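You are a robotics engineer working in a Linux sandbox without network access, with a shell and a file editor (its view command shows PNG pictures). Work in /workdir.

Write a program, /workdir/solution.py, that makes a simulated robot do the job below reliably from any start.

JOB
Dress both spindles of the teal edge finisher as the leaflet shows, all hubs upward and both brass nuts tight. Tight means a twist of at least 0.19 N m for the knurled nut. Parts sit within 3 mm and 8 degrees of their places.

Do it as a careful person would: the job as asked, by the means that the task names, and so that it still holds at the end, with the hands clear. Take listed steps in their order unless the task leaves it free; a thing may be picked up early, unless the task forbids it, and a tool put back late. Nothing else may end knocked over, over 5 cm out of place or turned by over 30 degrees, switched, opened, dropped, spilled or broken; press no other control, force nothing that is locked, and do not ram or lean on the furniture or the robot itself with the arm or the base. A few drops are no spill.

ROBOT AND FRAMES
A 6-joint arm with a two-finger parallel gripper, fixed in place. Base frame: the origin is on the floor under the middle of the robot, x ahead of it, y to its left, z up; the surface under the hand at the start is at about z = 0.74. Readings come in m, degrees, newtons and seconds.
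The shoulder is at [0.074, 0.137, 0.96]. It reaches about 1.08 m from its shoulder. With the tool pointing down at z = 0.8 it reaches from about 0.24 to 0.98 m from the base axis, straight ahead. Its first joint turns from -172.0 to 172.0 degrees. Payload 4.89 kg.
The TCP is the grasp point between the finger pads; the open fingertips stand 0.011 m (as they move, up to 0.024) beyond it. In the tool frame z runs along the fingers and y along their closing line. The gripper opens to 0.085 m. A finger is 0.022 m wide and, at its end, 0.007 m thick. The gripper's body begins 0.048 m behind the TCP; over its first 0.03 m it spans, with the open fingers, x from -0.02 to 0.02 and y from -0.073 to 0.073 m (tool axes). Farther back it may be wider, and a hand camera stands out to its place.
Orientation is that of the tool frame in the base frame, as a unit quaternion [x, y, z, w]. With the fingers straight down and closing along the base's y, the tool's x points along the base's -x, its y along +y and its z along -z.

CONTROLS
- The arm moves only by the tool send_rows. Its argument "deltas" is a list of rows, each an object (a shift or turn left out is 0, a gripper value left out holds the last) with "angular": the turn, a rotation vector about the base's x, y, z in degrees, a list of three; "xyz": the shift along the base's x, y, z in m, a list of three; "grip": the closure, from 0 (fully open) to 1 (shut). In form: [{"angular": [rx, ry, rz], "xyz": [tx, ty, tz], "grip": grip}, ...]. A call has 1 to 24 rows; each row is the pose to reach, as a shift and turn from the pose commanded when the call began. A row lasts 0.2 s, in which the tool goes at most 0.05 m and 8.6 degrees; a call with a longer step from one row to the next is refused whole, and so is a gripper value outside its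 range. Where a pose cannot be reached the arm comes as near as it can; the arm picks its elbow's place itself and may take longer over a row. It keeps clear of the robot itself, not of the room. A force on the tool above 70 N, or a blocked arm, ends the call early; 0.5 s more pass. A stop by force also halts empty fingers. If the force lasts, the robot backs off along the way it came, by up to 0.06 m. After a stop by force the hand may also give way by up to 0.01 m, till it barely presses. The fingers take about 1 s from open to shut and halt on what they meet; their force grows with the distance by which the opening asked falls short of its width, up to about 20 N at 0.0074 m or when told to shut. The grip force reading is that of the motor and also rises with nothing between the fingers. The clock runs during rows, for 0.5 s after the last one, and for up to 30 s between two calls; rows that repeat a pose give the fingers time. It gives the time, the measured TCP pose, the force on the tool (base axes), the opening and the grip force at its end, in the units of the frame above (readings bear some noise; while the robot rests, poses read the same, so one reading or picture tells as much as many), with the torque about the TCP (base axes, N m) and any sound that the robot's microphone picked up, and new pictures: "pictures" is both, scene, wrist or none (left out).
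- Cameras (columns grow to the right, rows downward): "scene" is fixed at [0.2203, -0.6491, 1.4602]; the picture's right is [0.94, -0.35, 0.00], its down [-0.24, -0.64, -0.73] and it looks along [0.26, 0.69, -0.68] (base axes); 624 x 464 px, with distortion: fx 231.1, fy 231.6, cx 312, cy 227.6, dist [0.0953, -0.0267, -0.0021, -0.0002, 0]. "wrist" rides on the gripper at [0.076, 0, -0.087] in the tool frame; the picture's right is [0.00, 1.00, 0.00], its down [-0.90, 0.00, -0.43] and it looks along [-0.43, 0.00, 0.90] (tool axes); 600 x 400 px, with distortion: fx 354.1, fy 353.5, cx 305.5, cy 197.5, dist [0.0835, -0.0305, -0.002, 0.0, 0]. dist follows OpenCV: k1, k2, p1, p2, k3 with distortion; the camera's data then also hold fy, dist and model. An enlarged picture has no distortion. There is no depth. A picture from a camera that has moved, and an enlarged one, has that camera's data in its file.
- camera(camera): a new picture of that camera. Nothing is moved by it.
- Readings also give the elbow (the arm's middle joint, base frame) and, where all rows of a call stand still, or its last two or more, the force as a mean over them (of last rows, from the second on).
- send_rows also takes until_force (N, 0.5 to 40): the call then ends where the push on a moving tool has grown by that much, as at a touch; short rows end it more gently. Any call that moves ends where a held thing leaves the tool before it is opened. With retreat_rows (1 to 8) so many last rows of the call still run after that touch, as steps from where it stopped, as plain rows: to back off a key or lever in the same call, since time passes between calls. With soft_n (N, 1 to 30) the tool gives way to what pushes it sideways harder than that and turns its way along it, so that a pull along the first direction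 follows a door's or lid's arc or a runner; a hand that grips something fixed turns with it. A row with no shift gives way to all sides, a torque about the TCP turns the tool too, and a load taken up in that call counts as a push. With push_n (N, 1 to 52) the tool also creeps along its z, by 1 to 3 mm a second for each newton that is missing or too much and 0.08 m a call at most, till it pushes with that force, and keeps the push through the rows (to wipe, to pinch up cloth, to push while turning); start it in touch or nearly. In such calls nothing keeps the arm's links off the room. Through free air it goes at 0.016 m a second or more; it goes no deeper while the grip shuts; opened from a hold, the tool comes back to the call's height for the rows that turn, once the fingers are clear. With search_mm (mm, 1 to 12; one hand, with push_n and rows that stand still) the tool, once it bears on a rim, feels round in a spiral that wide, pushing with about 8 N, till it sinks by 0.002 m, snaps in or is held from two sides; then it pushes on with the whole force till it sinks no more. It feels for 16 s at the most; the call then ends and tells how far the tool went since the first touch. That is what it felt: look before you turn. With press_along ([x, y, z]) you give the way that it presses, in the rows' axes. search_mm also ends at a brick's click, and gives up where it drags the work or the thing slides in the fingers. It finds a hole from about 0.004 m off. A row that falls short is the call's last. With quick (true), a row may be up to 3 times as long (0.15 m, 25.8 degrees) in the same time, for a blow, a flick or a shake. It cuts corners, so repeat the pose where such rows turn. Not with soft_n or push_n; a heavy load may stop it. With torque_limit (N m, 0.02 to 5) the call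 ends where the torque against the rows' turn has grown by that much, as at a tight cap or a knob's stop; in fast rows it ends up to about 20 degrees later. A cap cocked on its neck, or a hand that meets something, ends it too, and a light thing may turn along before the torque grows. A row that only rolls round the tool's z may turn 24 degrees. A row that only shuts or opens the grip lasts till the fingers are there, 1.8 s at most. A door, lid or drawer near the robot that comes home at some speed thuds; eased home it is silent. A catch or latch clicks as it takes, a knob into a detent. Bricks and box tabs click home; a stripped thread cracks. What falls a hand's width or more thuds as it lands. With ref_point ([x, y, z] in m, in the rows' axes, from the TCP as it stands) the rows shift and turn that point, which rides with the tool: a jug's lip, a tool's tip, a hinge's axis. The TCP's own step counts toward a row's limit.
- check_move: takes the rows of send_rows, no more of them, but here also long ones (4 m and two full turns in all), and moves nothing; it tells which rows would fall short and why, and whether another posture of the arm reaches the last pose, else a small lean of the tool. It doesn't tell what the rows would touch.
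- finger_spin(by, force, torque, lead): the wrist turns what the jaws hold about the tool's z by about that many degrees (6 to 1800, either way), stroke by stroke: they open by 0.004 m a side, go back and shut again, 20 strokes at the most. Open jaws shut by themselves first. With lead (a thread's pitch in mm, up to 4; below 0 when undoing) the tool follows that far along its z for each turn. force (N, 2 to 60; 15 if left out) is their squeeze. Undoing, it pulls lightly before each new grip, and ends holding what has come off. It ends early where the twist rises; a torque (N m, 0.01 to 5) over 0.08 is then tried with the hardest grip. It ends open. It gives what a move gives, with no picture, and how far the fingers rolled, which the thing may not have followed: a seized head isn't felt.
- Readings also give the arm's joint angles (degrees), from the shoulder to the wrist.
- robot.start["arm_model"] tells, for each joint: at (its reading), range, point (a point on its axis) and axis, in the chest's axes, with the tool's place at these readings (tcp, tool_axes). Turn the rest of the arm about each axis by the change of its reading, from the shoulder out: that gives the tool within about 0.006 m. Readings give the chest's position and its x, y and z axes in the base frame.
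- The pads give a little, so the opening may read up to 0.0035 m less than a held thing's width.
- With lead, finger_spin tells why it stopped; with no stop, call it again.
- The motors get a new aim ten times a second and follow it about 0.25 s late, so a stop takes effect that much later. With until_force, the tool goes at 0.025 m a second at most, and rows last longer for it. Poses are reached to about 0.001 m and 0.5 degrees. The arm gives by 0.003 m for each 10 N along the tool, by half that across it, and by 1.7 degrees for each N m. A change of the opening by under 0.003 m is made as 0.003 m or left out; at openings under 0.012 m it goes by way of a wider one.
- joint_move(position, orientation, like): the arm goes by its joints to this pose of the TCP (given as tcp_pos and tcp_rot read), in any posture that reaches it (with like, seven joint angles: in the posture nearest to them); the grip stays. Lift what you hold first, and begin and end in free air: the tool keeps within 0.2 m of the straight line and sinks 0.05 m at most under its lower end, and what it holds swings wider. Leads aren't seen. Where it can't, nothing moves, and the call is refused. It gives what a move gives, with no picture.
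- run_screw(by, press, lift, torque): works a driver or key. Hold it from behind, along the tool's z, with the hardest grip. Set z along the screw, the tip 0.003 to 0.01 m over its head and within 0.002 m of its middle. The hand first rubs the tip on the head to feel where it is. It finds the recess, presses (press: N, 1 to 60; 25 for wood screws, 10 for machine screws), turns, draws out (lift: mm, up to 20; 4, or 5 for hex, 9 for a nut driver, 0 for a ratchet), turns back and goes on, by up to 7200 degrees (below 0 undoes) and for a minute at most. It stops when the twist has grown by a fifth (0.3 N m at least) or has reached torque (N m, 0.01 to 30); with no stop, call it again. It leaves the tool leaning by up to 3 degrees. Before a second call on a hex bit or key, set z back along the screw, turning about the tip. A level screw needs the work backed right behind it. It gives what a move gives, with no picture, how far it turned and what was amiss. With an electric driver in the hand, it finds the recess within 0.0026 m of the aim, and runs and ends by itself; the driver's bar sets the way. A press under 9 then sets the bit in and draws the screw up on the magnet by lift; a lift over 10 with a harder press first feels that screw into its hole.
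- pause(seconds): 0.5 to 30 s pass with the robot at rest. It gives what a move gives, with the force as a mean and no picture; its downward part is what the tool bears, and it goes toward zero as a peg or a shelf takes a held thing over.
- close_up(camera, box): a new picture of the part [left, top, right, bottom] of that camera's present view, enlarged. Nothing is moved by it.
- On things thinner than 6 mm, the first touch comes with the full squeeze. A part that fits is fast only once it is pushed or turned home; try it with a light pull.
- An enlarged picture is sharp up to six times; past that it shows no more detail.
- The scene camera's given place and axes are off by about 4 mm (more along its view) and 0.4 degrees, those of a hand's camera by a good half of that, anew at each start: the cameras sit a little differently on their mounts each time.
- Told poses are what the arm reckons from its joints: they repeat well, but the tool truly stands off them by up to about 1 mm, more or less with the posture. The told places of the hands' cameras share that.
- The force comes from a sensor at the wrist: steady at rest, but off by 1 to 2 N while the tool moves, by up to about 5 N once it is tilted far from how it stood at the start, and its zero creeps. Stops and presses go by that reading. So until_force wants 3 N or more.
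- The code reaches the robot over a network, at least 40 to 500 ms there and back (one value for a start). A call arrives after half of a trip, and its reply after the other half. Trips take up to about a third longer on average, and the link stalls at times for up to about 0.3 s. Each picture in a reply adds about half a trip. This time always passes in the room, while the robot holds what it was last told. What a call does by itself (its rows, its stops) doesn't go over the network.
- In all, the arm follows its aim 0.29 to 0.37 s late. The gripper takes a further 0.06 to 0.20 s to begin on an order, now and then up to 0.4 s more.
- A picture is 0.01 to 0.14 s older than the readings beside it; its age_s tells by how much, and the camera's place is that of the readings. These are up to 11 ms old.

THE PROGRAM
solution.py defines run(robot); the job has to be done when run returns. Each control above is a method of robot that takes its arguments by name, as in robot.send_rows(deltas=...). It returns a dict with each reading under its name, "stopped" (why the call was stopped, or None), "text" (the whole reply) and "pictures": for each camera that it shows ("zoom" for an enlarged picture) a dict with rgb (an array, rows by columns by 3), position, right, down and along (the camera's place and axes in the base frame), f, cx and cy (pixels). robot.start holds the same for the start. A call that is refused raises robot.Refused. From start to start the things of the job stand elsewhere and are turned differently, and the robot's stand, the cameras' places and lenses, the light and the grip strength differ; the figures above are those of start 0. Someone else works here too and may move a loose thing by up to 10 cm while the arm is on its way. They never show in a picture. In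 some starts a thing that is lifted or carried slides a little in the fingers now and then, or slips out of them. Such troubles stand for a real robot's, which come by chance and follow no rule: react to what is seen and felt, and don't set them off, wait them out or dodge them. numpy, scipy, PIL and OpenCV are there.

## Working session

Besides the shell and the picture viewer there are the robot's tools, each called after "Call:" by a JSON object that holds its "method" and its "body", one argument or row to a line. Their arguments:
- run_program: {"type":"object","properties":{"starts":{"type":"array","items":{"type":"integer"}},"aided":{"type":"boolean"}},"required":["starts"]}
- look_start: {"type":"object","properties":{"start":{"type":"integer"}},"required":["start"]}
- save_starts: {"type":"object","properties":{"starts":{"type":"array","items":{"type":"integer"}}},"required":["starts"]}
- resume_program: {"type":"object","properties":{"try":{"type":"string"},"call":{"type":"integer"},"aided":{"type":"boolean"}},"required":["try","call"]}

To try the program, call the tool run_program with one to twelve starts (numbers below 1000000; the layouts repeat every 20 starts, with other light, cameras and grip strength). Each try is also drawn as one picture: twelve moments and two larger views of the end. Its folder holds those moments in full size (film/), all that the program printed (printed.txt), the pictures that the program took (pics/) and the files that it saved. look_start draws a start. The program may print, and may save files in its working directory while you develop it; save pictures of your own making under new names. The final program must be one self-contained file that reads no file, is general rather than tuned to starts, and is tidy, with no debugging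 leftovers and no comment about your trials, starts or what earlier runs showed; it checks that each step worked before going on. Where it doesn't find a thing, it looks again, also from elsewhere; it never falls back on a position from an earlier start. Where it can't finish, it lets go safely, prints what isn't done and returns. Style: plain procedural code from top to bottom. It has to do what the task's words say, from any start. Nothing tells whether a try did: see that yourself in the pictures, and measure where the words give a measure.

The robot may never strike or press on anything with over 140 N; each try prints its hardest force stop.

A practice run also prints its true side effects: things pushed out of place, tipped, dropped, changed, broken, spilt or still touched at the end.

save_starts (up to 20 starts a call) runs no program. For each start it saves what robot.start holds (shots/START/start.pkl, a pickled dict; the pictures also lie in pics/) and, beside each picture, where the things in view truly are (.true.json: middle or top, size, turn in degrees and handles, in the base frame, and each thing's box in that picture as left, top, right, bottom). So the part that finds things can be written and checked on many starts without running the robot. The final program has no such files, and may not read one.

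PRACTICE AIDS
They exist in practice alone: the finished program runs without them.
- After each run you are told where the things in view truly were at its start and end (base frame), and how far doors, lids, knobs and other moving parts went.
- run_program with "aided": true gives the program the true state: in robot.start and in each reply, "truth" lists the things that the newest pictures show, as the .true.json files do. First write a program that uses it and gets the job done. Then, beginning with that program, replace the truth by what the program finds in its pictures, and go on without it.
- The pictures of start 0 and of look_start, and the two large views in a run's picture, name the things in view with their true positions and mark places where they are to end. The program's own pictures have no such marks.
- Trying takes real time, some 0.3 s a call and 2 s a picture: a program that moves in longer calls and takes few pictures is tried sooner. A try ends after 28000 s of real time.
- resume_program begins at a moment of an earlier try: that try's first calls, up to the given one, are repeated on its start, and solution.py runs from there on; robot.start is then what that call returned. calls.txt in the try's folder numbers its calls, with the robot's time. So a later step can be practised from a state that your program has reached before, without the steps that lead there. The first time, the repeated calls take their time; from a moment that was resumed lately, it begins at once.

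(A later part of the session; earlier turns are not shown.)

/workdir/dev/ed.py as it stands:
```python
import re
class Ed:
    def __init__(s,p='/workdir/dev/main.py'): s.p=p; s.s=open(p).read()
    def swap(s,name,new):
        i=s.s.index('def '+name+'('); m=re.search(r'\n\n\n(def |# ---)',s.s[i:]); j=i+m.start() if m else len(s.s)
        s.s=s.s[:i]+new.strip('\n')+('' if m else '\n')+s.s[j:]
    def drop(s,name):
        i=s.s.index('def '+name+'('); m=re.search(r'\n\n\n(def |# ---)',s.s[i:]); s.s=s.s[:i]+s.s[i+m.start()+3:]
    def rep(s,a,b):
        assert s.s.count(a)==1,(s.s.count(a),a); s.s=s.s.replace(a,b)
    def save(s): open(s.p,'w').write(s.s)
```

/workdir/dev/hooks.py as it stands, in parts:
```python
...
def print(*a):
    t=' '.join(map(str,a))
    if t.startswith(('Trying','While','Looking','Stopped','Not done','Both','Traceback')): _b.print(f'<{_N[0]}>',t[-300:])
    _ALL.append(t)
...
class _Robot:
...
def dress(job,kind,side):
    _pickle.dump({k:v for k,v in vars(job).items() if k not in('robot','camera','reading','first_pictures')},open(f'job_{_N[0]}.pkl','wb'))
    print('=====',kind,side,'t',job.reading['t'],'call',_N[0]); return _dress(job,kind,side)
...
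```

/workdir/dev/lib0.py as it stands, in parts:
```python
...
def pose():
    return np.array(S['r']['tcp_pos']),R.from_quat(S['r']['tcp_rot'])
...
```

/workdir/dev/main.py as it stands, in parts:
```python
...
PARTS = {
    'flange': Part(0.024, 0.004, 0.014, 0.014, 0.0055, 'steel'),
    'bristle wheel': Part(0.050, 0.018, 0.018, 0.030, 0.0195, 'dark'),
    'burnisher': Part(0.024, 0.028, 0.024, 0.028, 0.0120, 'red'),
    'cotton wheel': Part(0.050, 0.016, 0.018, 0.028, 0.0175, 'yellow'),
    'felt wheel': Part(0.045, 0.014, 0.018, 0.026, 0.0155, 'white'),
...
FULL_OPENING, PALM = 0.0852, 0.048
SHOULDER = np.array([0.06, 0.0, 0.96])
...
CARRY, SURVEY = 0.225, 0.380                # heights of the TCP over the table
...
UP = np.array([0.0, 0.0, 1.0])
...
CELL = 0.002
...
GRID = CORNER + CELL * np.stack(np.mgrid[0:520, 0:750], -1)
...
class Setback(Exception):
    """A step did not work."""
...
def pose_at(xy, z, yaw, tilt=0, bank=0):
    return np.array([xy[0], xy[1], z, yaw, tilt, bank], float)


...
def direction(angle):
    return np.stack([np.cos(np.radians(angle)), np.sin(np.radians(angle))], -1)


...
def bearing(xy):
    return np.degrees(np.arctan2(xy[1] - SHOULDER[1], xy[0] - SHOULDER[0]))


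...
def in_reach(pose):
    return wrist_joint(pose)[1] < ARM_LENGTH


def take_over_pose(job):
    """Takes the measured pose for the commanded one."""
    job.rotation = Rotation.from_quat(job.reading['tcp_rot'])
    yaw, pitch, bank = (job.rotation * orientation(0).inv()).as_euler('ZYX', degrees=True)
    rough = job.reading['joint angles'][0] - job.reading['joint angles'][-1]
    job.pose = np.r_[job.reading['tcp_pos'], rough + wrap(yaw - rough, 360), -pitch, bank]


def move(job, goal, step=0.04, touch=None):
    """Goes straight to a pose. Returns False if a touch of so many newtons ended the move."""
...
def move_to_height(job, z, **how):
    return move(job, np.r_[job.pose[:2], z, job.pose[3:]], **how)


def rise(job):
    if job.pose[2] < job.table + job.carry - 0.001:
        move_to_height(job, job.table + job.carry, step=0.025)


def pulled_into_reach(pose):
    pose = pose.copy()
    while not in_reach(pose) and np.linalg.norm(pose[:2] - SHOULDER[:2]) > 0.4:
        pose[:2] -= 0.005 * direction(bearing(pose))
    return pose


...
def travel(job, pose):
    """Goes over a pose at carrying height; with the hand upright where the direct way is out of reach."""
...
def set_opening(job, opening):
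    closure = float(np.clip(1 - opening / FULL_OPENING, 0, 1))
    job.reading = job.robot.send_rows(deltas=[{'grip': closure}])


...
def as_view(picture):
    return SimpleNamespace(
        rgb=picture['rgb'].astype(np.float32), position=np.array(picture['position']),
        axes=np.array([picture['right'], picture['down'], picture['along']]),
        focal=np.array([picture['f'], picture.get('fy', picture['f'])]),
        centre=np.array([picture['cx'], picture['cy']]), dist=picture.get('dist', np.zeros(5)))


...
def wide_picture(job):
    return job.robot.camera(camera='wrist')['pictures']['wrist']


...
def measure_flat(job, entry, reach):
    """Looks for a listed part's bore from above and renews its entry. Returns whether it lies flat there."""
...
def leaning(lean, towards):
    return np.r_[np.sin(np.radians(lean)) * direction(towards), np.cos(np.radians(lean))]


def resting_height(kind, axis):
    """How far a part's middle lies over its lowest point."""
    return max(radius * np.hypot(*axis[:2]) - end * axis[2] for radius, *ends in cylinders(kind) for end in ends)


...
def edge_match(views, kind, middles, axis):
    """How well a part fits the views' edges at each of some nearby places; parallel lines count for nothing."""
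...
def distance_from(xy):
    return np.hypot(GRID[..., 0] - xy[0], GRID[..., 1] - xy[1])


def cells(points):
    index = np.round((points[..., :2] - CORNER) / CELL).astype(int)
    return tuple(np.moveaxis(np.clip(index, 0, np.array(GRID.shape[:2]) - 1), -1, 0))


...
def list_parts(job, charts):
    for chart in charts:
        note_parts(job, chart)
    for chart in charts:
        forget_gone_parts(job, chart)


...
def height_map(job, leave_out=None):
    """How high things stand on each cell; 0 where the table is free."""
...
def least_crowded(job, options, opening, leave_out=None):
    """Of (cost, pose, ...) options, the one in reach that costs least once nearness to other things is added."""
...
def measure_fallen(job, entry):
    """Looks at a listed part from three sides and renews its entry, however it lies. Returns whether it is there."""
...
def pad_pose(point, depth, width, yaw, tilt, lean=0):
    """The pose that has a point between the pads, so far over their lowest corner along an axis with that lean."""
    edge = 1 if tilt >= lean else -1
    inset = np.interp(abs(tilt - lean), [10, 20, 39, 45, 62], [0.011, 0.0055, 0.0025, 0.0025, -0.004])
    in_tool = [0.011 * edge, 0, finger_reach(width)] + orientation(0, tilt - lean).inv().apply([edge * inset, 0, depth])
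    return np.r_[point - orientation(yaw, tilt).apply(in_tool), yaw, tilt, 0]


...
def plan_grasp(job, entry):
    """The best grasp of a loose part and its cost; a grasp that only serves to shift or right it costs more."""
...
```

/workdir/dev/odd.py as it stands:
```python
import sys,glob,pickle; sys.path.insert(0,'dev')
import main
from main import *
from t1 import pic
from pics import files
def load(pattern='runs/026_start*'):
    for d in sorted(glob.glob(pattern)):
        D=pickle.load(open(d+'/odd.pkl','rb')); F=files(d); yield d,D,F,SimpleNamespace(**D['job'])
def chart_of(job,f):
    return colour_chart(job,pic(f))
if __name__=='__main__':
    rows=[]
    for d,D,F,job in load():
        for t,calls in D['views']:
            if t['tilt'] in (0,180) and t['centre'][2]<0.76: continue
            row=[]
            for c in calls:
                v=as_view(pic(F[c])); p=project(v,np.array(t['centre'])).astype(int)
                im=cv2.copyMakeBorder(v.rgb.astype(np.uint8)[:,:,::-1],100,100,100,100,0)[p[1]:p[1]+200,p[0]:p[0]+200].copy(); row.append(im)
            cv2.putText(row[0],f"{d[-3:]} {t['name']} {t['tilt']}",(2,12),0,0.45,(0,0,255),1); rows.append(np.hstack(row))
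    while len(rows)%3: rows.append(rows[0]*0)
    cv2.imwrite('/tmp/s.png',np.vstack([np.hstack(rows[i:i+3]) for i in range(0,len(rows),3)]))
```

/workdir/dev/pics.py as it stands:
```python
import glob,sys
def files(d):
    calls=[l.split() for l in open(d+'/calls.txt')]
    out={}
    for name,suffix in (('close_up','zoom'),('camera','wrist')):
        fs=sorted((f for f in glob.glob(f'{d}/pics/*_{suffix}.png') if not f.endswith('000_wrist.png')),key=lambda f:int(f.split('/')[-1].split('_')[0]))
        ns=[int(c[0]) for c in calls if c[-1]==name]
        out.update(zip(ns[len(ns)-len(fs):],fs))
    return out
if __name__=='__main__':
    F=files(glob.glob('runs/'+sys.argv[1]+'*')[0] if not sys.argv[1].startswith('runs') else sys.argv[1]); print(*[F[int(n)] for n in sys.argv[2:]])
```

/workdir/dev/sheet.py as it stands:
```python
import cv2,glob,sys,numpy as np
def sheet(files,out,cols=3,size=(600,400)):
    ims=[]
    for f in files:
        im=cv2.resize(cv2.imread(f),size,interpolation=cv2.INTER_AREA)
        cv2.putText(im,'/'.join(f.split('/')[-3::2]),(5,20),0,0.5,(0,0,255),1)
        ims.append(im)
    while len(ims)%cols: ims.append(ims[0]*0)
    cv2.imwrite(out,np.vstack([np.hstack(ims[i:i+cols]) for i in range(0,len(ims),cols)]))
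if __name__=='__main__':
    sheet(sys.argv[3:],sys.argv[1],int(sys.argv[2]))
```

```bash
cd /workdir; cat > /tmp/e2.py <<'E'
import sys; sys.path.insert(0,'/workdir/dev')
from ed import Ed
e=Ed()
e.rep("while score.max() > 0.25 and len(found) < 6:","while score.max() > 0.25 and len(found) < 16:")
e.rep('''        if entry.score > 0.6:
            change[distance_from(entry.xy) < PARTS[entry.kind].radius + 0.008] = 0
''','''        if entry.score > 0.6 and change[cells(entry.xy)] > 0.5:
            change[distance_from(entry.xy) < PARTS[entry.kind].radius + 0.008] = 0
    for side, spindle in job.spindles.items():
        change[distance_from(spindle) < max((PARTS[other].radius + 0.01 for other in job.dressed[side]), default=0)] = 0
    change[~within_range(GRID)] = 0
''')
e.rep('''def colour_chart(job, picture):''','''def within_range(xy):
    return abs(np.linalg.norm(xy - SHOULDER[:2], axis=-1) - 0.72) < 0.44


def colour_chart(job, picture):''')
e.rep("or np.linalg.norm(xy - SHOULDER[:2]) > 1.15:","or not within_range(xy):")
e.swap('fit_pose','''
def fit_pose(views, kind, xy, floors):
    """Tries every lean on these floors near a place and refines the best. Returns match, middle and axis."""
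    places = np.r_[xy, 0] + 0.002 * np.mgrid[-12:13, -12:13, :1].reshape(3, -1).T
    guesses = []
    for lean in range(0, 181, 10):
        for towards in np.linspace(0, 360, int(36 * np.sin(np.radians(lean))) + 1, endpoint=False):
            for floor in floors:
                middles = places + (floor + resting_height(kind, leaning(lean, towards))) * UP
                match = edge_match(views, kind, middles, leaning(lean, towards))
                guesses.append((match.max(), *middles[match.argmax()], lean, towards))

    def misfit(pose):
        sunk = min(floors) + resting_height(kind, leaning(*pose[3:])) - pose[2]
        return 40 * max(sunk - 0.002, 0) - edge_match(views, kind, pose[None, :3], leaning(*pose[3:]))[0]

    steps = np.vstack([np.zeros(5), np.diag([0.002, 0.002, 0.003, 6, 10])])
    best = min((minimize(misfit, guess, method='Nelder-Mead',
                         options={'initial_simplex': guess + steps, 'xatol': 0.1, 'fatol': 0.001})
                for guess in np.array(sorted(guesses)[-15:])[:, 1:]), key=lambda fit: fit.fun)
    return -best.fun, best.x[:3], leaning(*best.x[3:])
''')
e.rep('''    if match < 0.27 or any(np.linalg.norm(middle[:2] - spindle) < 0.02 for spindle in job.spindles.values()):
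''','''    others = [*job.spindles.values(), *(other.xy for other in job.loose if other.kind != entry.kind and other.score > 0.7)]
    if match < 0.28 - 0.06 * (entry.misses > 1) or np.linalg.norm(others - middle[:2], axis=1).min() < 0.015:
''')
e.rep('''        travel(job, pulled_into_reach(pose_at(entry.xy, job.table + CARRY, bearing(entry.xy))))
        set_opening(job, FULL_OPENING)
        list_parts(job, [colour_chart(job, wide_picture(job))])
        if any(entry is other for other in job.loose):
            if entry.settled and measure_flat(job, entry, 0.009) or measure_fallen(job, entry):
                return entry
            entry.misses += 1
''','''        entry.misses += 1
        travel(job, pulled_into_reach(pose_at(entry.xy, job.table + CARRY, bearing(entry.xy))))
        set_opening(job, FULL_OPENING)
        list_parts(job, [colour_chart(job, wide_picture(job))])
        if any(entry is other for other in job.loose) and (
                entry.settled and measure_flat(job, entry, 0.009) or measure_fallen(job, entry)):
            entry.misses -= 1
            return entry
''')
e.rep("+ [0, 35, -35][entry.misses % 3]:","+ [-35, 0, 35][entry.misses % 3]:")
e.rep("match < 0.28 - 0.06 * (entry.misses > 1) or","match < 0.28 or")
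e.save()
E
python3 /tmp/e2.py; python3 dev/t17.py | grep -v junk | cut -c1-200
cat > dev/exp11.py <<'E'

_rng=[None]; _dropped={}
_slide=slide_on
def slide_on(job,side):
    kind=job.held.kind; key=(kind,side); rng=_rng[0]; P=PARTS[kind]
    if key in _dropped or kind not in _KINDS: return _slide(job,side)
    _dropped[key]=1; mid=(job.spindles['left']+job.spindles['right'])/2
    mode=rng.choice(_MODES)
    wheels=[e for e in job.loose if 'wheel' in e.kind and e.score>0.7 and in_reach(pose_at(e.xy,job.table+CARRY,0))]
    if mode=='wheel' and wheels:
        xy=wheels[rng.integers(len(wheels))].xy+rng.uniform(0.035,0.05+P.radius*0.4)*direction(rng.uniform(0,360)); z=0.09
    elif mode=='spindle':
        xy=job.spindles[side]+rng.uniform(0,0.004)*direction(rng.uniform(0,360)); z=0.215
    else:
        s=rng.choice([0,0,0,1,2,3]); u=rng.uniform(-1,1); out=rng.uniform(0.1,0.5)*P.radius if mode!='top' else -rng.uniform(0.015,0.04)
        xy=mid+[(-0.06-out,0.13*u),(0.06+out,0.13*u),(0.05*u,-0.138-out),(0.05*u,0.138+out)][s]; z=0.225 if mode=='top' or rng.random()<0.4 or any('wheel' in k for k in job.dressed['left']) else 0.11
    travel(job,pulled_into_reach(pose_at(xy,job.table+CARRY,bearing(xy)+(-175 if xy[0]>mid[0]+0.03 and z<0.2 else 0))))
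    move_to_height(job,job.table+z,step=0.005,touch=4)
    set_opening(job,job.reading['gripper_width']+0.013); job.robot.pause(seconds=2.0); rise(job); set_opening(job,FULL_OPENING)
    T=job.robot.camera(camera='wrist').get('truth') or []
    print('Trying: DROPPED',kind,mode,[(t['centre'],t['tilt']) for t in T if kind in t['name'] and np.linalg.norm(t['centre'][:2]-xy)<0.2])
    raise Setback('dropped')
_run2=run
def run(robot):
    _rng[0]=np.random.default_rng(int(abs(robot.start['tcp_pos'][0])*1e4)+_SEED); _run2(robot)
E
(cat dev/main.py dev/hooks.py dev/exp11.py; echo "_KINDS=list(PARTS); _MODES=['edge','edge','edge','top','wheel']; _SEED=0") > solution.py
```

```text
    cotton wheel 5 [0.722, -0.092, 0.804] colour [] change 10 [(0.54, 23), (0.46, 227)]
    felt wheel 52 [0.799, 0.118, 0.783] colour [] change 11 [(0.55, 234), (0.47, 5), (0.36, 146)]
    nut 5 [0.681, -0.083, 0.815] colour [] change 16 [(0.55, 33), (0.55, 67), (0.55, 71)]
    bristle wheel 35 [0.817, 0.121, 0.781] colour [(0.6, 7)] change 9 [(0.54, 624), (0.52, 19), (0.35, 528)]
    cotton wheel 0 [0.665, -0.432, 0.754] colour [(0.45, 3)] change 9 [(0.54, 52), (0.52, 592), (0.35, 63)]
    felt wheel 21 [0.669, -0.486, 0.768] colour [(0.54, 11)] change 10 [(0.55, 15), (0.54, 646), (0.39, 92)]
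    spacer 90 [0.783, 0.029, 0.753] colour [] change 16 [(0.55, 518), (0.55, 543), (0.55, 498), (0.55, 557), (0.55, 515), (0.55, 534), (0.55, 492), (0.55, 458), (0.55, 459)]
    nut 0 [0.706, -0.418, 0.764] colour [(0.44, 5)] change 16 [(0.55, 85), (0.55, 106), (0.55, 52), (0.55, 91), (0.55, 8)]
    flange 180 [0.633, -0.099, 0.747] colour [(0.51, 9)] change 16 [(0.55, 9), (0.41, 142)]
    felt wheel 5 [0.712, -0.188, 0.757] colour [(0.32, 1)] change 10 [(0.44, 120), (0.35, 94), (0.33, 37)]
    bristle wheel 31 [0.728, 0.188, 0.779] colour [(0.58, 11)] change 10 [(0.55, 8), (0.53, 344), (0.52, 96)]
    cotton wheel 50 [0.754, -0.16, 0.787] colour [(0.5, 14)] change 10 [(0.55, 352), (0.53, 25), (0.52, 353)]
    felt wheel 0 [0.826, 0.187, 0.753] colour [(0.5, 4)] change 11 [(0.55, 112), (0.54, 344), (0.53, 22), (0.33, 372)]
    bristle wheel 4 [0.689, -0.195, 0.759] colour [(0.53, 5)] change 11 [(0.54, 13), (0.54, 319), (0.42, 89), (0.34, 462)]
    cotton wheel 21 [0.794, 0.094, 0.798] colour [(0.45, 24)] change 11 [(0.54, 318), (0.54, 26), (0.42, 218), (0.34, 156)]
    felt wheel 17 [0.686, -0.156, 0.799] colour [(0.47, 25)] change 14 [(0.54, 275), (0.54, 52), (0.48, 46), (0.36, 364), (0.33, 602), (0.33, 549)]
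    nut 120 [0.836, 0.118, 0.759] colour [] change 16 [(0.55, 374)]
    bristle wheel 18 [0.906, -0.25, 0.77] colour [(0.45, 14)] change 9 [(0.55, 99), (0.55, 10)]
    cotton wheel 24 [0.817, -0.237, 0.773] colour [(0.44, 9)] change 9 [(0.55, 9), (0.55, 92)]
    felt wheel 0 [0.891, -0.191, 0.753] colour [(0.44, 2)] change 10 [(0.55, 100), (0.55, 67), (0.35, 86)]
    spacer 180 [0.843, -0.111, 0.746] colour [(0.44, 20)] change 16 [(0.55, 140), (0.55, 154)]
    flange 106 [0.741, -0.072, 0.762] colour [] change 4 [(0.48, 6), (0.35, 137)]
```

Call:
{"method": "run_program", "body": {
  "starts": [200],
  "aided": true
}}

```text
start 200: the program ran to its end; ended at 2348 s after 1051 calls; force stops 0; side effects: none; picture: runs/028_start200/film.png
truly, at the start (base frame, m): steel flange middle [0.669, 0.329, 0.747], turned 99.0 degrees; bristle wheel middle [0.792, 0.291, 0.755], turned 97.0 degrees; grooved burnisher middle [0.508, 0.22, 0.754], turned -126.0 degrees; steel flange middle [0.862, 0.051, 0.747], turned 63.0 degrees; cotton wheel middle [0.509, -0.079, 0.754], turned 144.0 degrees; felt wheel middle [0.64, -0.257, 0.753], turned 19.0 degrees; spacer middle [0.839, -0.142, 0.746], turned -151.0 degrees; knurled nut middle [0.774, 0.468, 0.748], turned -72.0 degrees; knurled nut middle [0.57, 0.051, 0.748], turned 68.0 degrees
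truly, at the end (base frame, m): bristle wheel middle [0.717, 0.125, 0.831], turned 150.0 degrees; grooved burnisher middle [0.717, 0.125, 0.86], turned 90.0 degrees; cotton wheel middle [0.717, -0.025, 0.83], turned 98.0 degrees; felt wheel middle [0.806, 0.036, 0.768], turned 48.0 degrees; spacer middle [0.839, -0.142, 0.746], turned -151.0 degrees; knurled nut middle [0.774, 0.468, 0.748], turned -72.0 degrees; knurled nut middle [0.57, 0.051, 0.748], turned 68.0 degrees
<62> Trying: DROPPED flange wheel [([0.74, 0.317, 0.76], 36)]
<62> Trying again: dropped
<96> Trying again: the flange is not between the fingers
<122> Trying again: stopped in row 6: the held thing left the tool; the commanded pose is now the measured one
<165> Trying again: stopped in row 7: the held thing left the tool; the commanded pose is now the measured one
<208> Trying again: stopped in row 5: the held thing left the tool; the commanded pose is now the measured one
<278> Trying again: stopped in row 9: the held thing left the tool; the commanded pose is now the measured one
<326> Trying: DROPPED flange top [([0.608, 0.121, 0.747], 180), ([0.717, 0.125, 0.809], 0)]
<326> Trying again: dropped
<390> Trying again: stopped in row 10: the held thing left the tool; the commanded pose is now the measured one
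<433> Trying again: stopped in row 4: the held thing left the tool; the commanded pose is now the measured one
<476> Trying again: stopped in row 6: the held thing left the tool; the commanded pose is now the measured one
<548> Trying: DROPPED bristle wheel edge [([0.7, -0.136, 0.779], 32)]
<548> Trying again: dropped
<593> Trying again: stopped in row 4: the held thing left the tool; the commanded pose is now the measured one
<668> Trying: DROPPED burnisher wheel [([0.53, -0.291, 0.754], 180)]
<668> Trying again: dropped
<732> Trying again: stopped in row 6: the held thing left the tool; the commanded pose is now the measured one
<781> Trying: DROPPED cotton wheel edge [([0.634, -0.037, 0.786], 47)]
<781> Trying again: dropped
<861> Trying again: stopped in row 7: the held thing left the tool; the commanded pose is now the measured one
<910> Trying: DROPPED felt wheel top [([0.806, 0.036, 0.768], 142)]
<910> Trying again: dropped
<948> Trying again: the hand met something on its way down
<967> Trying again: the hand met something on its way down
<986> Trying again: the hand met something on its way down
<1006> Trying again: the hand met something on its way down
<1025> Trying again: the hand met something on its way down
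<1045> Trying again: the hand met something on its way down
<1051> Stopped: the felt wheel could not be fitted on the right spindle
<1051> Not done: felt wheel (right), spacer (right), nut (left), nut (right)
```

```bash
cd /workdir; awk -F'[][]' '$2>=905 && $2<=990' runs/028_start200/log.txt | grep -v "truth\|fit_outline\|best_outline" | cut -c1-330 | head -40; python3 dev/sheet.py /tmp/s.png 3 $(python3 - <<'E'
import sys; sys.path.insert(0,'dev')
from pics import files
F=files('runs/028_start200'); print(*[F[c] for c in sorted(F) if 935<c<950 and 'zoom' in F[c]][:3])
E
)
```

```text
  [906] t=2011.3 p=[0.756, 0.0887, 0.9643] F=[-0.5, -0.2, 0.1] T=[0.0, -0.05, -0.03] w=0.0355 g=31.7  
  [907] t=2012.7 p=[0.756, 0.0887, 0.9643] F=[-0.2, -0.1, 0.0] T=[-0.01, -0.02, -0.03] w=0.0484 g=0.0  
  [909] t=2017.0 p=[0.756, 0.0887, 0.9643] F=[0.1, 0.2, 0.4] T=[-0.05, 0.02, -0.04] w=0.085 g=0.1  
  [912] t=2019.5 p=[0.756, 0.0887, 0.9643] F=[0.2, 0.0, 0.5] T=[-0.02, 0.03, -0.04] w=0.085 g=0.1  
  [914] t=2022.2 p=[0.6874, -0.0234, 0.9642] F=[-0.2, 0.1, 0.3] T=[-0.02, -0.02, -0.03] w=0.085 g=0.1  
  [915] height_on_spindle (felt wheel, right) -> None
  [916] t=2023.9 p=[0.6874, -0.0234, 0.9642] F=[-0.2, 0.3, 0.4] T=[-0.05, -0.01, -0.03] w=0.085 g=0.0  
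  [935] plan_grasp () -> (0.0000, ([0.8369, -0.1415, 0.7651, -10.3231, 0.0, 0.0], 0.0260, 0.0380, 0.0055, [0.0, 0.0], (0.0000, 0), True))
  [935] plan_grasp () -> (0.0000, ([0.5686, 0.0507, 0.766, 5.6975, 0.0, 0.0], 0.0340, 0.0460, 0.0080, [0.0, 0.0], (0.0000, 0), True))
  [937] t=2063.0 p=[0.8036, 0.0199, 0.9644] F=[0.1, 0.3, 0.1] T=[-0.05, 0.04, -0.04] w=0.085 g=0.1  
  [944] fit_pose (felt wheel) -> (0.5171, [0.8062, 0.0364, 0.7673], [-0.6449, 0.001, -0.7642])
  [944] measure_fallen () -> True
  [944] find_part (felt wheel) -> {kind=felt wheel, xy=[0.8062, 0.0364], floor=0.7543, axis=[-0.6449, 0.001, -0.7642], spin=0, score=0.5241, settled=False, misses=0}
  [944] plan_grasp () -> (3595.8854, ([0.7627, 0.0389, 0.8205, 87.7907, 0.0, -52.0], 0.0140, 0.0400, 0.0040, [0.011, -0.0004], (0, 52), False))
  [946] t=2087.5 p=[0.7621, 0.0385, 0.9643] F=[-2.3, 2.5, -1.9] T=[-0.24, -0.45, -0.32] w=0.0406 g=0.1  
  [947] t=2093.2 p=[0.7626, 0.0389, 0.8455] F=[-2.4, 2.6, -1.5] T=[-0.27, -0.41, -0.33] w=0.0406 g=0.0  
  [948] t=2095.2 p=[0.7619, 0.0392, 0.825] F=[-0.9, 2.5, -0.1] T=[-0.23, -0.41, -0.32] w=0.0402 g=0.0 stopped in row 6: TOUCH 
  [950] t=2098.1 p=[0.7642, 0.039, 0.8289] F=[4.4, 2.4, 8.9] T=[-0.28, -0.13, -0.35] w=0.0842 g=0.1  
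  [953] t=2105.3 p=[0.6869, -0.0229, 0.9639] F=[-0.3, 0.1, -0.1] T=[-0.02, -0.02, -0.04] w=0.085 g=0.0  
  [954] height_on_spindle (felt wheel, right) -> None
  [954] plan_grasp () -> (0.0000, ([0.8384, -0.1415, 0.7651, -10.2998, 0.0, 0.0], 0.0260, 0.0380, 0.0055, [0.0, 0.0], (0.0000, 0), True))
  [954] plan_grasp () -> (0.0000, ([0.5686, 0.0507, 0.766, 5.6975, 0.0, 0.0], 0.0340, 0.0460, 0.0080, [0.0, 0.0], (0.0000, 0), True))
  [956] t=2109.2 p=[0.8169, 0.0384, 0.9638] F=[0.3, -0.1, -0.1] T=[-0.01, 0.06, -0.04] w=0.085 g=0.0  
  [963] fit_pose (felt wheel) -> (0.5292, [0.8062, 0.0366, 0.7671], [-0.6392, 0.0117, -0.769])
  [963] measure_fallen () -> True
  [963] find_part (felt wheel) -> {kind=felt wheel, xy=[0.8062, 0.0366], floor=0.7541, axis=[-0.6392, 0.0117, -0.769], spin=0, score=0.6433, settled=False, misses=0}
  [963] plan_grasp () -> (3594.7746, ([0.7625, 0.0388, 0.82, 87.8096, 0.0, -52.0], 0.0140, 0.0400, 0.0040, [0.011, -0.0004], (0, 52), False))
  [965] t=2134.4 p=[0.7616, 0.0388, 0.9642] F=[-2.1, 2.9, -1.9] T=[-0.29, -0.43, -0.36] w=0.0402 g=0.0  
  [966] t=2139.9 p=[0.7614, 0.0389, 0.8448] F=[-2.3, 2.7, -1.5] T=[-0.28, -0.4, -0.33] w=0.0402 g=0.1  
  [967] t=2141.8 p=[0.7613, 0.0392, 0.825] F=[-2.3, 2.7, -1.1] T=[-0.26, -0.41, -0.33] w=0.0402 g=0.0 stopped in row 6: TOUCH 
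  [969] t=2144.7 p=[0.7634, 0.039, 0.8292] F=[3.3, 1.4, 6.9] T=[-0.22, -0.2, -0.31] w=0.0842 g=0.1  
  [972] t=2152.0 p=[0.6857, -0.0229, 0.9647] F=[0.3, 0.4, 0.2] T=[-0.07, 0.06, -0.02] w=0.085 g=0.0  
  [973] height_on_spindle (felt wheel, right) -> None
  [973] plan_grasp () -> (0.0000, ([0.8381, -0.1418, 0.7651, -10.3311, 0.0, 0.0], 0.0260, 0.0380, 0.0055, [0.0, 0.0], (0.0000, 0), True))
  [973] plan_grasp () -> (0.0000, ([0.5686, 0.0507, 0.766, 5.6975, 0.0, 0.0], 0.0340, 0.0460, 0.0080, [0.0, 0.0], (0.0000, 0), True))
  [975] t=2155.7 p=[0.812, 0.0364, 0.9643] F=[-0.6, 0.5, -0.6] T=[-0.1, -0.08, -0.03] w=0.085 g=0.0  
  [982] fit_pose (felt wheel) -> (0.5351, [0.8061, 0.0365, 0.7671], [-0.6431, 0.0184, -0.7655])
  [982] measure_fallen () -> True
  [982] find_part (felt wheel) -> {kind=felt wheel, xy=[0.8061, 0.0365], floor=0.7541, axis=[-0.6431, 0.0184, -0.7655], spin=0, score=0.6883, settled=False, misses=0}
  [982] plan_grasp () -> (3594.1234, ([0.7625, 0.0384, 0.8202, 87.8033, 0.0, -52.0], 0.0140, 0.0400, 0.0040, [0.011, -0.0004], (0, 52), False))
```

View /tmp/s.png

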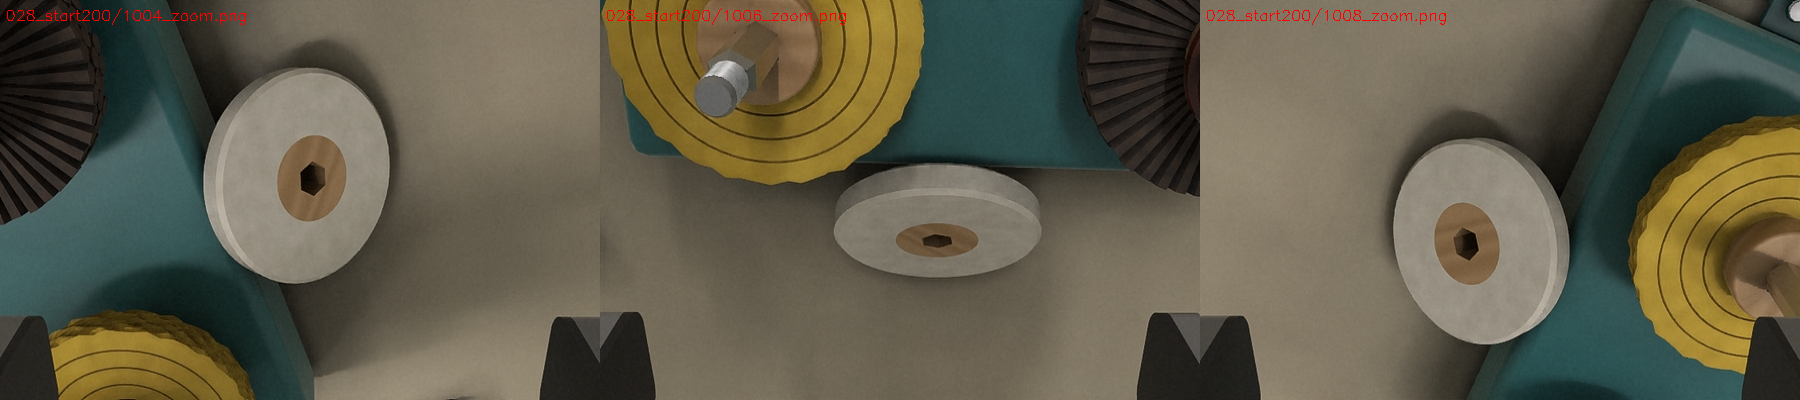

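```bash
cd /workdir; awk -F'[][]' '$2>=62 && $2<=135' runs/028_start200/log.txt | grep -v "best_outline" | grep "fit_pose\|find_part\|TOUCH\|left the\|measure_flat\|truth.*flange" | cut -c1-260 | head -24; echo; grep -n "fit_pose\|DROPPED\|=====" runs/028_start200/log.txt | cut -c1-150 | head -60
```

```text
  [67] truth [('steel flange', [0.74, 0.317, 0.76], 84.0, 36), ('bristle wheel', [0.793, 0.29, 0.755], 97.0, 0), ('grooved burnisher', [0.508, 0.22, 0.754], -126.0, 0), ('steel flange', [0.862, 0.051, 0.747], 63.0, 0)]
  [91] truth [('steel flange', [0.74, 0.317, 0.76], 84.0, 36), ('bristle wheel', [0.793, 0.29, 0.755], 97.0, 0), ('grooved burnisher', [0.508, 0.22, 0.754], -126.0, 0), ('steel flange', [0.862, 0.051, 0.747], 63.0, 0)]
  [91] measure_flat () -> True
  [91] find_part (flange) -> {kind=flange, xy=[0.8615, 0.0511], floor=0.7393, axis=[0.0, 0.0, 1.0], spin=-27.0552, score=0.9215, settled=True, misses=0}
  [96] truth [('steel flange', [0.74, 0.317, 0.76], 84.0, 36), ('bristle wheel', [0.793, 0.29, 0.755], 97.0, 0), ('grooved burnisher', [0.508, 0.22, 0.754], -126.0, 0), ('steel flange', [0.872, -0.03, 0.747], 52.0, 0)]
  [96] measure_flat () -> False
  [102] truth [('steel flange', [0.74, 0.317, 0.76], 84.0, 36), ('bristle wheel', [0.793, 0.29, 0.755], 97.0, 0), ('grooved burnisher', [0.508, 0.22, 0.754], -126.0, 0), ('steel flange', [0.872, -0.03, 0.747], 52.0, 0)]
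  [110] truth [('steel flange', [0.74, 0.317, 0.76], 84.0, 36), ('bristle wheel', [0.793, 0.29, 0.755], 97.0, 0), ('grooved burnisher', [0.508, 0.22, 0.754], -126.0, 0), ('steel flange', [0.872, -0.03, 0.747], 52.0, 0)]
  [112] truth [('steel flange', [0.74, 0.317, 0.76], 84.0, 36), ('bristle wheel', [0.793, 0.29, 0.755], 97.0, 0), ('grooved burnisher', [0.508, 0.22, 0.754], -126.0, 0), ('steel flange', [0.872, -0.03, 0.747], 52.0, 0)]
  [114] truth [('steel flange', [0.74, 0.317, 0.76], 84.0, 36), ('bristle wheel', [0.793, 0.29, 0.755], 97.0, 0), ('grooved burnisher', [0.508, 0.22, 0.754], -126.0, 0), ('steel flange', [0.872, -0.03, 0.747], 52.0, 0)]
  [114] fit_pose (flange) -> (0.6486, [0.8721, -0.0295, 0.745], [-0.0188, 0.0, 0.9998])
  [114] find_part (flange) -> {kind=flange, xy=[0.8721, -0.0295], floor=0.7380, axis=[0.0, 0.0, 1.0], spin=0, score=0.9224, settled=False, misses=0}
  [119] truth [('steel flange', [0.74, 0.317, 0.76], 84.0, 36), ('bristle wheel', [0.793, 0.29, 0.755], 97.0, 0), ('grooved burnisher', [0.508, 0.22, 0.754], -126.0, 0), ('steel flange', [0.872, -0.03, 0.747], 52.0, 0)]
  [119] measure_flat () -> True
  [122] t=257.5 p=[0.8729, -0.0291, 0.9067] F=[-0.1, 0.0, 0.0] T=[0.01, 0.0, -0.02] w=0.0 g=23.4 stopped in row 6: the held thing left the tool; the commanded pose is now the measured one 
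  [128] truth [('steel flange', [0.74, 0.317, 0.76], 84.0, 36), ('bristle wheel', [0.793, 0.29, 0.755], 97.0, 0), ('grooved burnisher', [0.508, 0.22, 0.754], -126.0, 0), ('steel flange', [0.872, -0.03, 0.747], 50.0, 0)]

42:===== flange left t 87.0 call 42
63:Trying: DROPPED flange wheel [([0.74, 0.317, 0.76], 36)]
100:  [114] fit_pose (flange) -> (0.6486, [0.8721, -0.0295, 0.745], [-0.0188, 0.0, 0.9998])
125:  [157] fit_pose (flange) -> (0.6467, [0.8724, -0.0292, 0.7452], [-0.0012, -0.0122, 0.9999])
151:  [200] fit_pose (flange) -> (0.6515, [0.8843, 0.0359, 0.745], [0.0084, -0.0039, 1.0])
177:  [243] fit_pose (flange) -> (0.6469, [0.8857, 0.0325, 0.7451], [-0.0314, 0.0049, 0.9995])
199:===== flange right t 575.7 call 261
206:  [270] fit_pose (flange) -> (0.5670, [0.7406, 0.3177, 0.7583], [-0.5308, 0.2621, 0.8059])
229:  [312] fit_pose (flange) -> (0.6578, [0.6681, 0.3043, 0.7451], [-0.0021, 0.0116, 0.9999])
243:Trying: DROPPED flange top [([0.608, 0.121, 0.747], 180), ([0.717, 0.125, 0.809], 0)]
257:  [360] fit_pose (flange) -> (0.6450, [0.6085, 0.1219, 0.7457], [0.0033, 0.0042, -1.0])
272:  [381] fit_pose (flange) -> (0.6558, [0.6311, 0.315, 0.7448], [0.0007, -0.0003, 1.0])
297:  [424] fit_pose (flange) -> (0.6099, [0.6851, 0.176, 0.7953], [0.0072, -0.0068, 1.0])
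322:  [468] fit_pose (flange) -> (0.6046, [0.6849, 0.1741, 0.795], [0.0095, 0.0021, 1.0])
347:  [511] fit_pose (flange) -> (0.5918, [0.6784, 0.1683, 0.7953], [-0.0129, -0.0003, 0.9999])
369:===== bristle wheel left t 1204.2 call 529
387:Trying: DROPPED bristle wheel edge [([0.7, -0.136, 0.779], 32)]
400:  [582] fit_pose (bristle wheel) -> (0.4597, [0.7, -0.1355, 0.7772], [-0.0112, -0.5363, 0.844])
422:  [628] fit_pose (bristle wheel) -> (0.5380, [0.6205, -0.1603, 0.7525], [-0.0031, -0.0006, 1.0])
448:===== burnisher left t 1465.8 call 648
467:Trying: DROPPED burnisher wheel [([0.53, -0.291, 0.754], 180)]
480:  [702] fit_pose (burnisher) -> (0.6055, [0.5299, -0.2903, 0.7529], [-0.0099, 0.0033, -0.9999])
502:===== cotton wheel right t 1619.6 call 720
532:  [767] fit_pose (cotton wheel) -> (0.7333, [0.5094, -0.0774, 0.752], [0.0022, 0.0039, 1.0])
546:Trying: DROPPED cotton wheel edge [([0.634, -0.037, 0.786], 47)]
560:  [815] fit_pose (cotton wheel) -> (0.6045, [0.6343, -0.0365, 0.7841], [-0.7324, 0.0075, 0.6809])
595:===== felt wheel right t 1892.8 call 849
625:  [896] fit_pose (felt wheel) -> (0.6867, [0.6386, -0.2559, 0.7505], [-0.0035, 0.0014, 1.0])
639:Trying: DROPPED felt wheel top [([0.806, 0.036, 0.768], 142)]
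653:  [944] fit_pose (felt wheel) -> (0.5171, [0.8062, 0.0364, 0.7673], [-0.6449, 0.001, -0.7642])
672:  [963] fit_pose (felt wheel) -> (0.5292, [0.8062, 0.0366, 0.7671], [-0.6392, 0.0117, -0.769])
691:  [982] fit_pose (felt wheel) -> (0.5351, [0.8061, 0.0365, 0.7671], [-0.6431, 0.0184, -0.7655])
710:  [1001] fit_pose (felt wheel) -> (0.5267, [0.8062, 0.0365, 0.7673], [-0.6432, 0.0129, -0.7656])
729:  [1021] fit_pose (felt wheel) -> (0.5246, [0.806, 0.0365, 0.7673], [-0.6441, 0.0146, -0.7648])
748:  [1040] fit_pose (felt wheel) -> (0.5223, [0.806, 0.0366, 0.7673], [-0.6365, 0.0265, -0.7708])
```

```bash
cd /workdir; python3 - <<'E'
import glob,re,collections
K=collections.defaultdict(lambda:[0,0]); S={}; rows=collections.Counter()
for f in sorted(glob.glob('runs/0*/log.txt')):
    kind=None; n=s=0; ev=[]; seq=''
    for l in open(f):
        m=re.match(r'===== (.*) (left|right) t',l)
        if m: kind=m[1]
        m=re.search(r'p=\[([-\d.]+), ([-\d.]+), ([-\d.]+)\].* w=([\d.]+) g=([\d.]+) ?(.*)',l)
        if m and kind:
            if float(m[5])>12 and float(m[4])>0.01 and not m[6].strip() and float(m[3])<0.835 and last_open: ev.append([kind,0]); seq+='.'
            last_open=float(m[5])<5
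            if 'left the tool' in m[6] and ev: ev[-1][1]=1; seq=seq[:-1]+kind[0].upper()+f'({float(m[3])-0.74:.2f})'
        elif m: last_open=True
    if ev: print(f.split('/')[1],len(ev),sum(e[1] for e in ev),seq)
    if any(e[1] for e in ev):
        for k,x in ev: K[k][0]+=1; K[k][1]+=x
print(dict(K))
E
```

```text
016_start205 9 0 .........
017_start200 9 0 .........
017_start202 9 0 .........
017_start203 10 1 F(0.12).........
017_start204 10 0 ..........
017_start206 10 1 .F(0.22)........
017_start207 11 2 .F(0.22)..C(0.17)......
017_start209 15 5 F(0.22).F(0.13).B(0.14)..C(0.15)..F(0.22)....
017_start210 9 0 .........
017_start211 16 3 ...B(0.22)......N(0.17)...N(0.18).
017_start212 10 0 ..........
024_start207 17 4 F(0.22)F(0.22)..F(0.22).........N(0.22)..
024_start211 6 1 .....C(0.22)
024_start219 4 2 ..F(0.23)F(0.22)
028_start200 23 10 .F(0.17)F(0.20)F(0.14).F(0.22)..F(0.22)F(0.17)F(0.22)..B(0.11)...C(0.16)...F(0.20).
{'flange': [40, 17], 'bristle wheel': [12, 3], 'burnisher': [9, 0], 'cotton wheel': [16, 4], 'felt wheel': [13, 2], 'spacer': [6, 0], 'nut': [16, 3]}
```

```bash
cd /workdir; python3 - <<'E'
import glob,re,collections,numpy as np
H={'flange':.014,'bristle wheel':.03,'burnisher':.028,'cotton wheel':.028,'felt wheel':.026,'spacer':.012,'nut':.016}
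for f in sorted(glob.glob('runs/0*/log.txt')):
    kind=None; out=[]; z=None
    for l in open(f):
        m=re.match(r'===== (.*) (left|right) t',l)
        if m: kind=m[1]
        m=re.search(r'p=\[([-\d.]+), ([-\d.]+), ([-\d.]+)\].* w=([\d.]+) g=([\d.]+) ?(.*)',l)
        if m and kind:
            if float(m[5])>12 and float(m[4])>0.01 and not m[6].strip() and float(m[3])<0.795: z=float(m[3]); g=float(m[5])
            if 'left the tool' in m[6]: out.append(kind[:2]+':OUT'); z=None
        m=re.search(r'measure_held \(\) -> \[(.*)\]',l)
        if m and z:
            v=eval(m[1]); out.append(f"{kind[:2]}:{1000*(v[2]-(0.965-z+0.74+H[kind])):.0f}/{v[4]:.0f}"); z=None
    if out: print(f.split('/')[1],g,' '.join(out))
E
```

```text
016_start205 28.1 fl:-2/0 fl:-2/-0 br:-1/0 bu:-2/0 co:-1/0 fe:-2/-0 sp:-2/0 nu:-1/0 nu:-2/-1
017_start200 31.7 fl:-2/-0 fl:-1/0 br:-1/0 bu:-1/-0 co:-2/0 fe:-2/-0 sp:-1/0 nu:-2/0 nu:-3/-3
017_start202 27.2 fl:-1/0 fl:-2/-0 br:-1/0 bu:-1/-0 co:-2/-0 fe:-2/-0 sp:-2/-0 nu:-2/0 nu:-1/0
017_start203 32.8 fl:OUT fl:-1/0 fl:-0/-0 br:-1/-0 bu:-1/-0 co:-1/0 fe:-1/1 sp:-1/-0 nu:-1/-0 nu:-1/-1
017_start204 21.2 fl:-1/0 fl:-2/0 br:-1/0 bu:-2/0 co:-2/0 fe:-2/-0 sp:-2/-0 nu:-2/-0 nu:-2/-0
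017_start206 22.3 fl:-2/0 fl:OUT fl:-2/-0 br:-6/0 bu:-2/-0 co:-2/0 fe:-2/-0 sp:-2/-0 nu:-2/-0 nu:-2/-1
017_start207 32.0 fl:-1/-0 fl:OUT br:-1/0 bu:-1/-0 co:OUT co:-1/0 fe:-1/0 sp:-1/-0 nu:-1/-0
017_start209 41.8 fl:OUT fl:-1/-0 fl:OUT fl:-1/-0 br:OUT br:-2/-1 bu:-1/0 co:OUT co:-1/0 fe:OUT fe:-1/-0 sp:-1/0 nu:-1/-0 nu:-1/-0
017_start210 24.4 fl:-1/0 fl:-1/-0 br:-1/0 bu:-2/-0 co:-1/0 fe:-1/0 sp:-1/-0 nu:-1/-0 nu:-1/-1
017_start211 32.4 fl:-2/0 fl:-4/-0 br:OUT br:-9/0 bu:-2/0 co:-2/-0 fe:-2/0 sp:-2/-0 nu:OUT nu:1/-0 nu:0/-0 nu:1/-0 nu:OUT nu:1/-0
017_start212 30.6 fl:-1/-0 fl:-1/0 br:-2/0 bu:-1/0 co:-1/-0 fe:-1/0 sp:0/-0 nu:-1/0 nu:-1/-1
024_start207 31.3 fl:OUT fl:OUT fl:-1/-0 fl:OUT fl:-1/-0 br:-2/0 bu:-2/-0 co:-2/0 fe:-1/0 sp:-1/0 nu:OUT nu:-5/-0 nu:-2/-0
024_start211 32.9 fl:-2/0 fl:-2/-0 br:-2/-0 bu:-7/0 co:OUT
024_start219 27.1 fl:0/-0 fl:OUT fl:OUT
028_start200 31.9 fl:OUT fl:OUT fl:OUT fl:-1/0 fl:OUT fl:OUT fl:OUT fl:OUT br:OUT br:-10/0 bu:-1/0 co:OUT co:-1/0 fe:OUT
```

```bash
cd /workdir; cat > /tmp/e3.py <<'E'
import sys; sys.path.insert(0,'/workdir/dev')
from ed import Ed
e=Ed()
e.rep('''def free_spots(job):''','''def room_map(free):
    return CELL * cv2.distanceTransform(free.astype(np.uint8), cv2.DIST_L2, 5)


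def free_spots(job):''')
e.rep("room = CELL * cv2.distanceTransform((height_map(job) == 0).astype(np.uint8), cv2.DIST_L2, 5)","room = room_map(height_map(job) == 0)")
e.rep('''    entry.xy, entry.floor = middle[:2], middle[2] - part.height / 2
    entry.axis = axis if np.hypot(*axis[:2]) > 0.09 else np.sign(axis[2]) * UP
''','''    entry.xy, entry.axis = middle[:2], axis if np.hypot(*axis[:2]) > 0.09 else np.sign(axis[2]) * UP
    entry.floor = max(middle[2], job.table + resting_height(entry.kind, entry.axis)) - part.height / 2
''')
e.rep('''def pick_up(job, kind):''','''def push_clear(job, entry):
    """Pushes a part a little way with the shut fingers, towards more room."""
    part, middle, options = PARTS[entry.kind], middle_of(entry), []
    level = middle[2] - min(resting_height(entry.kind, entry.axis) - 0.002, 0.012)
    room = room_map(height_map(job, entry.xy) < level)
    for way in direction(np.arange(0, 360, 10)):
        start = np.r_[entry.xy - (part.radius + 0.015) * way, level]
        cramped = 5000 * max(part.radius + 0.03 - room[cells(entry.xy + 0.06 * way)], 0)
        options += [(cramped + 0.1 * abs(turn) + tilt, pad_pose(start, 0, 0, bearing(start) + turn, tilt), way)
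                    for turn in range(-135, 136, 15) for tilt in (0, 20)]
    best = least_crowded(job, options, 0, leave_out=entry.xy)
    if best is None:
        entry.misses += 1
        return
    _, pose, way = best
    reach_for(job, pose, 0, 0.008)
    move(job, job.pose + np.r_[0.07 * way, 0, 0, 0, 0], step=0.005, touch=8)
    entry.xy, entry.tried = job.pose[:2] - pose[:2] + entry.xy, []


def pick_up(job, kind):''')
e.rep('''    _, grasp = plan_grasp(job, entry)
    entry.settled = False
    if grasp is None:
        entry.misses += 1
        raise Setback(f'the hand cannot take the {kind} as it lies')
    entry.tried.append(grasp.pose)
    reach_for(job, grasp)
''','''    cost, grasp = plan_grasp(job, entry)
    entry.settled = False
    if cost + 400 * len(entry.tried) > 1400:
        push_clear(job, entry)
        raise Setback(f'the {kind} could not be taken where it lay')
    entry.tried.append(grasp.pose)
    reach_for(job, grasp.pose, grasp.opening, grasp.slack)
''')
e.swap('reach_for','''
def reach_for(job, pose, opening, slack):
    """Brings the fingers down to a pose, or to no more than the slack over it."""
    travel(job, pose)
    set_opening(job, opening)
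    move(job, pose, step=0.005, touch=5)
    if job.pose[2] - pose[2] > slack:
        raise Setback('the hand met something on its way down')
''')
e.rep("                reach_for(job, grasp)\n","                reach_for(job, grasp.pose, grasp.opening, grasp.slack)\n")
e.rep('''def note_parts(job, chart):''','''def middle_of(entry):
    return np.r_[entry.xy, entry.floor + PARTS[entry.kind].height / 2]


def note_parts(job, chart):''')
e.rep("middle, ahead, options = np.r_[entry.xy, entry.floor + PARTS[entry.kind].height / 2], bearing(entry.xy), []","middle, ahead, options = middle_of(entry), bearing(entry.xy), []")
e.rep('''    middle = np.r_[entry.xy, entry.floor + PARTS[entry.kind].height / 2]
    job.held = SimpleNamespace(kind=entry.kind, grasp=grasp, drop=job.reading['tcp_pos'][2] - entry.floor,
                               middle=job.rotation.inv().apply(middle - job.pose[:3]), spin=entry.spin - job.pose[3])
''','''    job.held = SimpleNamespace(
        kind=entry.kind, grasp=grasp, middle=job.rotation.inv().apply(middle_of(entry) - job.pose[:3]),
        drop=job.reading['tcp_pos'][2] - entry.floor, spin=entry.spin - job.pose[3])
''')
e.swap('let_go','''
def let_go(job, by=0.013):
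    set_opening(job, job.reading['gripper_width'] + by)
    job.held, job.carry = None, CARRY
''')
e.rep('''    let_go(job)
    job.loose.append(''','''    let_go(job, FULL_OPENING if pose[5] else 0.013)
    job.loose.append(''')
e.rep('''    for _ in range(8):
        done = lost = False''','''    for _ in range(15):
        done = lost = False''')
e.save()
E
python3 /tmp/e3.py
cat > dev/resume.py <<'E'

def run(robot):
    R=_Robot(robot)
    job=SimpleNamespace(**_pickle.load(open(_JOB,'rb'))); job.robot=R; job.reading=robot.start; job.held=None; job.carry=CARRY
    try:
        take_over_pose(job)
        job.camera=as_view(R.camera(camera='wrist')['pictures']['wrist'])
        job.camera.position = job.rotation.inv().apply(job.camera.position - job.pose[:3]); job.camera.axes = job.rotation.inv().apply(job.camera.axes)
        import json,glob
        def pic(f):
            c=json.load(open(f.replace('.png','.json'))); c['rgb']=cv2.imread(f)[:,:,::-1].copy(); return c
        job.first_pictures=[pic(f) for f in sorted(glob.glob(_JOB.rsplit('/',1)[0]+'/pics/0??_wrist.png'))[1:10]]
        _prepare(job)
        for _ in range(_STEPS):
            dress(job,*job.to_do[0]); job.to_do.pop(0)
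    except Exception: print(_tb.format_exc())
    open('log.txt','w').write('\n'.join(_ALL))
E
(cat dev/main.py dev/hooks.py dev/resume.py; echo "_JOB='/workdir/runs/028_start200/job_849.pkl'; _STEPS=1
def _prepare(job): look_around(job,'felt wheel',0)") > solution.py; ls runs/028_start200/pics | head -24 | tr '\n' ' '
```

```text
000_scene.json 000_scene.png 000_wrist.json 000_wrist.png 004_wrist.json 004_wrist.png 007_wrist.json 007_wrist.png 009_wrist.json 009_wrist.png 012_wrist.json 012_wrist.png 014_wrist.json 014_wrist.png 017_wrist.json 017_wrist.png 019_wrist.json 019_wrist.png 022_wrist.json 022_wrist.png 024_wrist.json 024_wrist.png 033_zoom.json 033_zoom.png 
```

Call:
{"method": "resume_program", "body": {
  "try": "028_start200",
  "call": 914,
  "aided": true
}}

```text
start 200: the program ran to its end; ended at 2435 s after 183 calls; force stops 0; side effects: none; picture: runs/029_start200/film.png
truly, at the start (base frame, m): steel flange middle [0.669, 0.329, 0.747], turned 99.0 degrees; bristle wheel middle [0.792, 0.291, 0.755], turned 97.0 degrees; grooved burnisher middle [0.508, 0.22, 0.754], turned -126.0 degrees; steel flange middle [0.862, 0.051, 0.747], turned 63.0 degrees; cotton wheel middle [0.509, -0.079, 0.754], turned 144.0 degrees; felt wheel middle [0.64, -0.257, 0.753], turned 19.0 degrees; spacer middle [0.839, -0.142, 0.746], turned -151.0 degrees; knurled nut middle [0.774, 0.468, 0.748], turned -72.0 degrees; knurled nut middle [0.57, 0.051, 0.748], turned 68.0 degrees
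truly, at the end (base frame, m): bristle wheel middle [0.717, 0.125, 0.831], turned 150.0 degrees; grooved burnisher middle [0.717, 0.125, 0.86], turned 90.0 degrees; cotton wheel middle [0.717, -0.025, 0.83], turned 90.0 degrees; felt wheel middle [0.717, -0.025, 0.857], turned -90.0 degrees; spacer middle [0.839, -0.142, 0.746], turned -151.0 degrees; knurled nut middle [0.774, 0.468, 0.748], turned -72.0 degrees; knurled nut middle [0.57, 0.051, 0.748], turned 68.0 degrees
<35> Trying again: the felt wheel could not be taken where it lay
<88> Trying again: stopped in row 9: the held thing left the tool; the commanded pose is now the measured one
<130> Trying again: stopped in row 7: the held thing left the tool; the commanded pose is now the measured one
```

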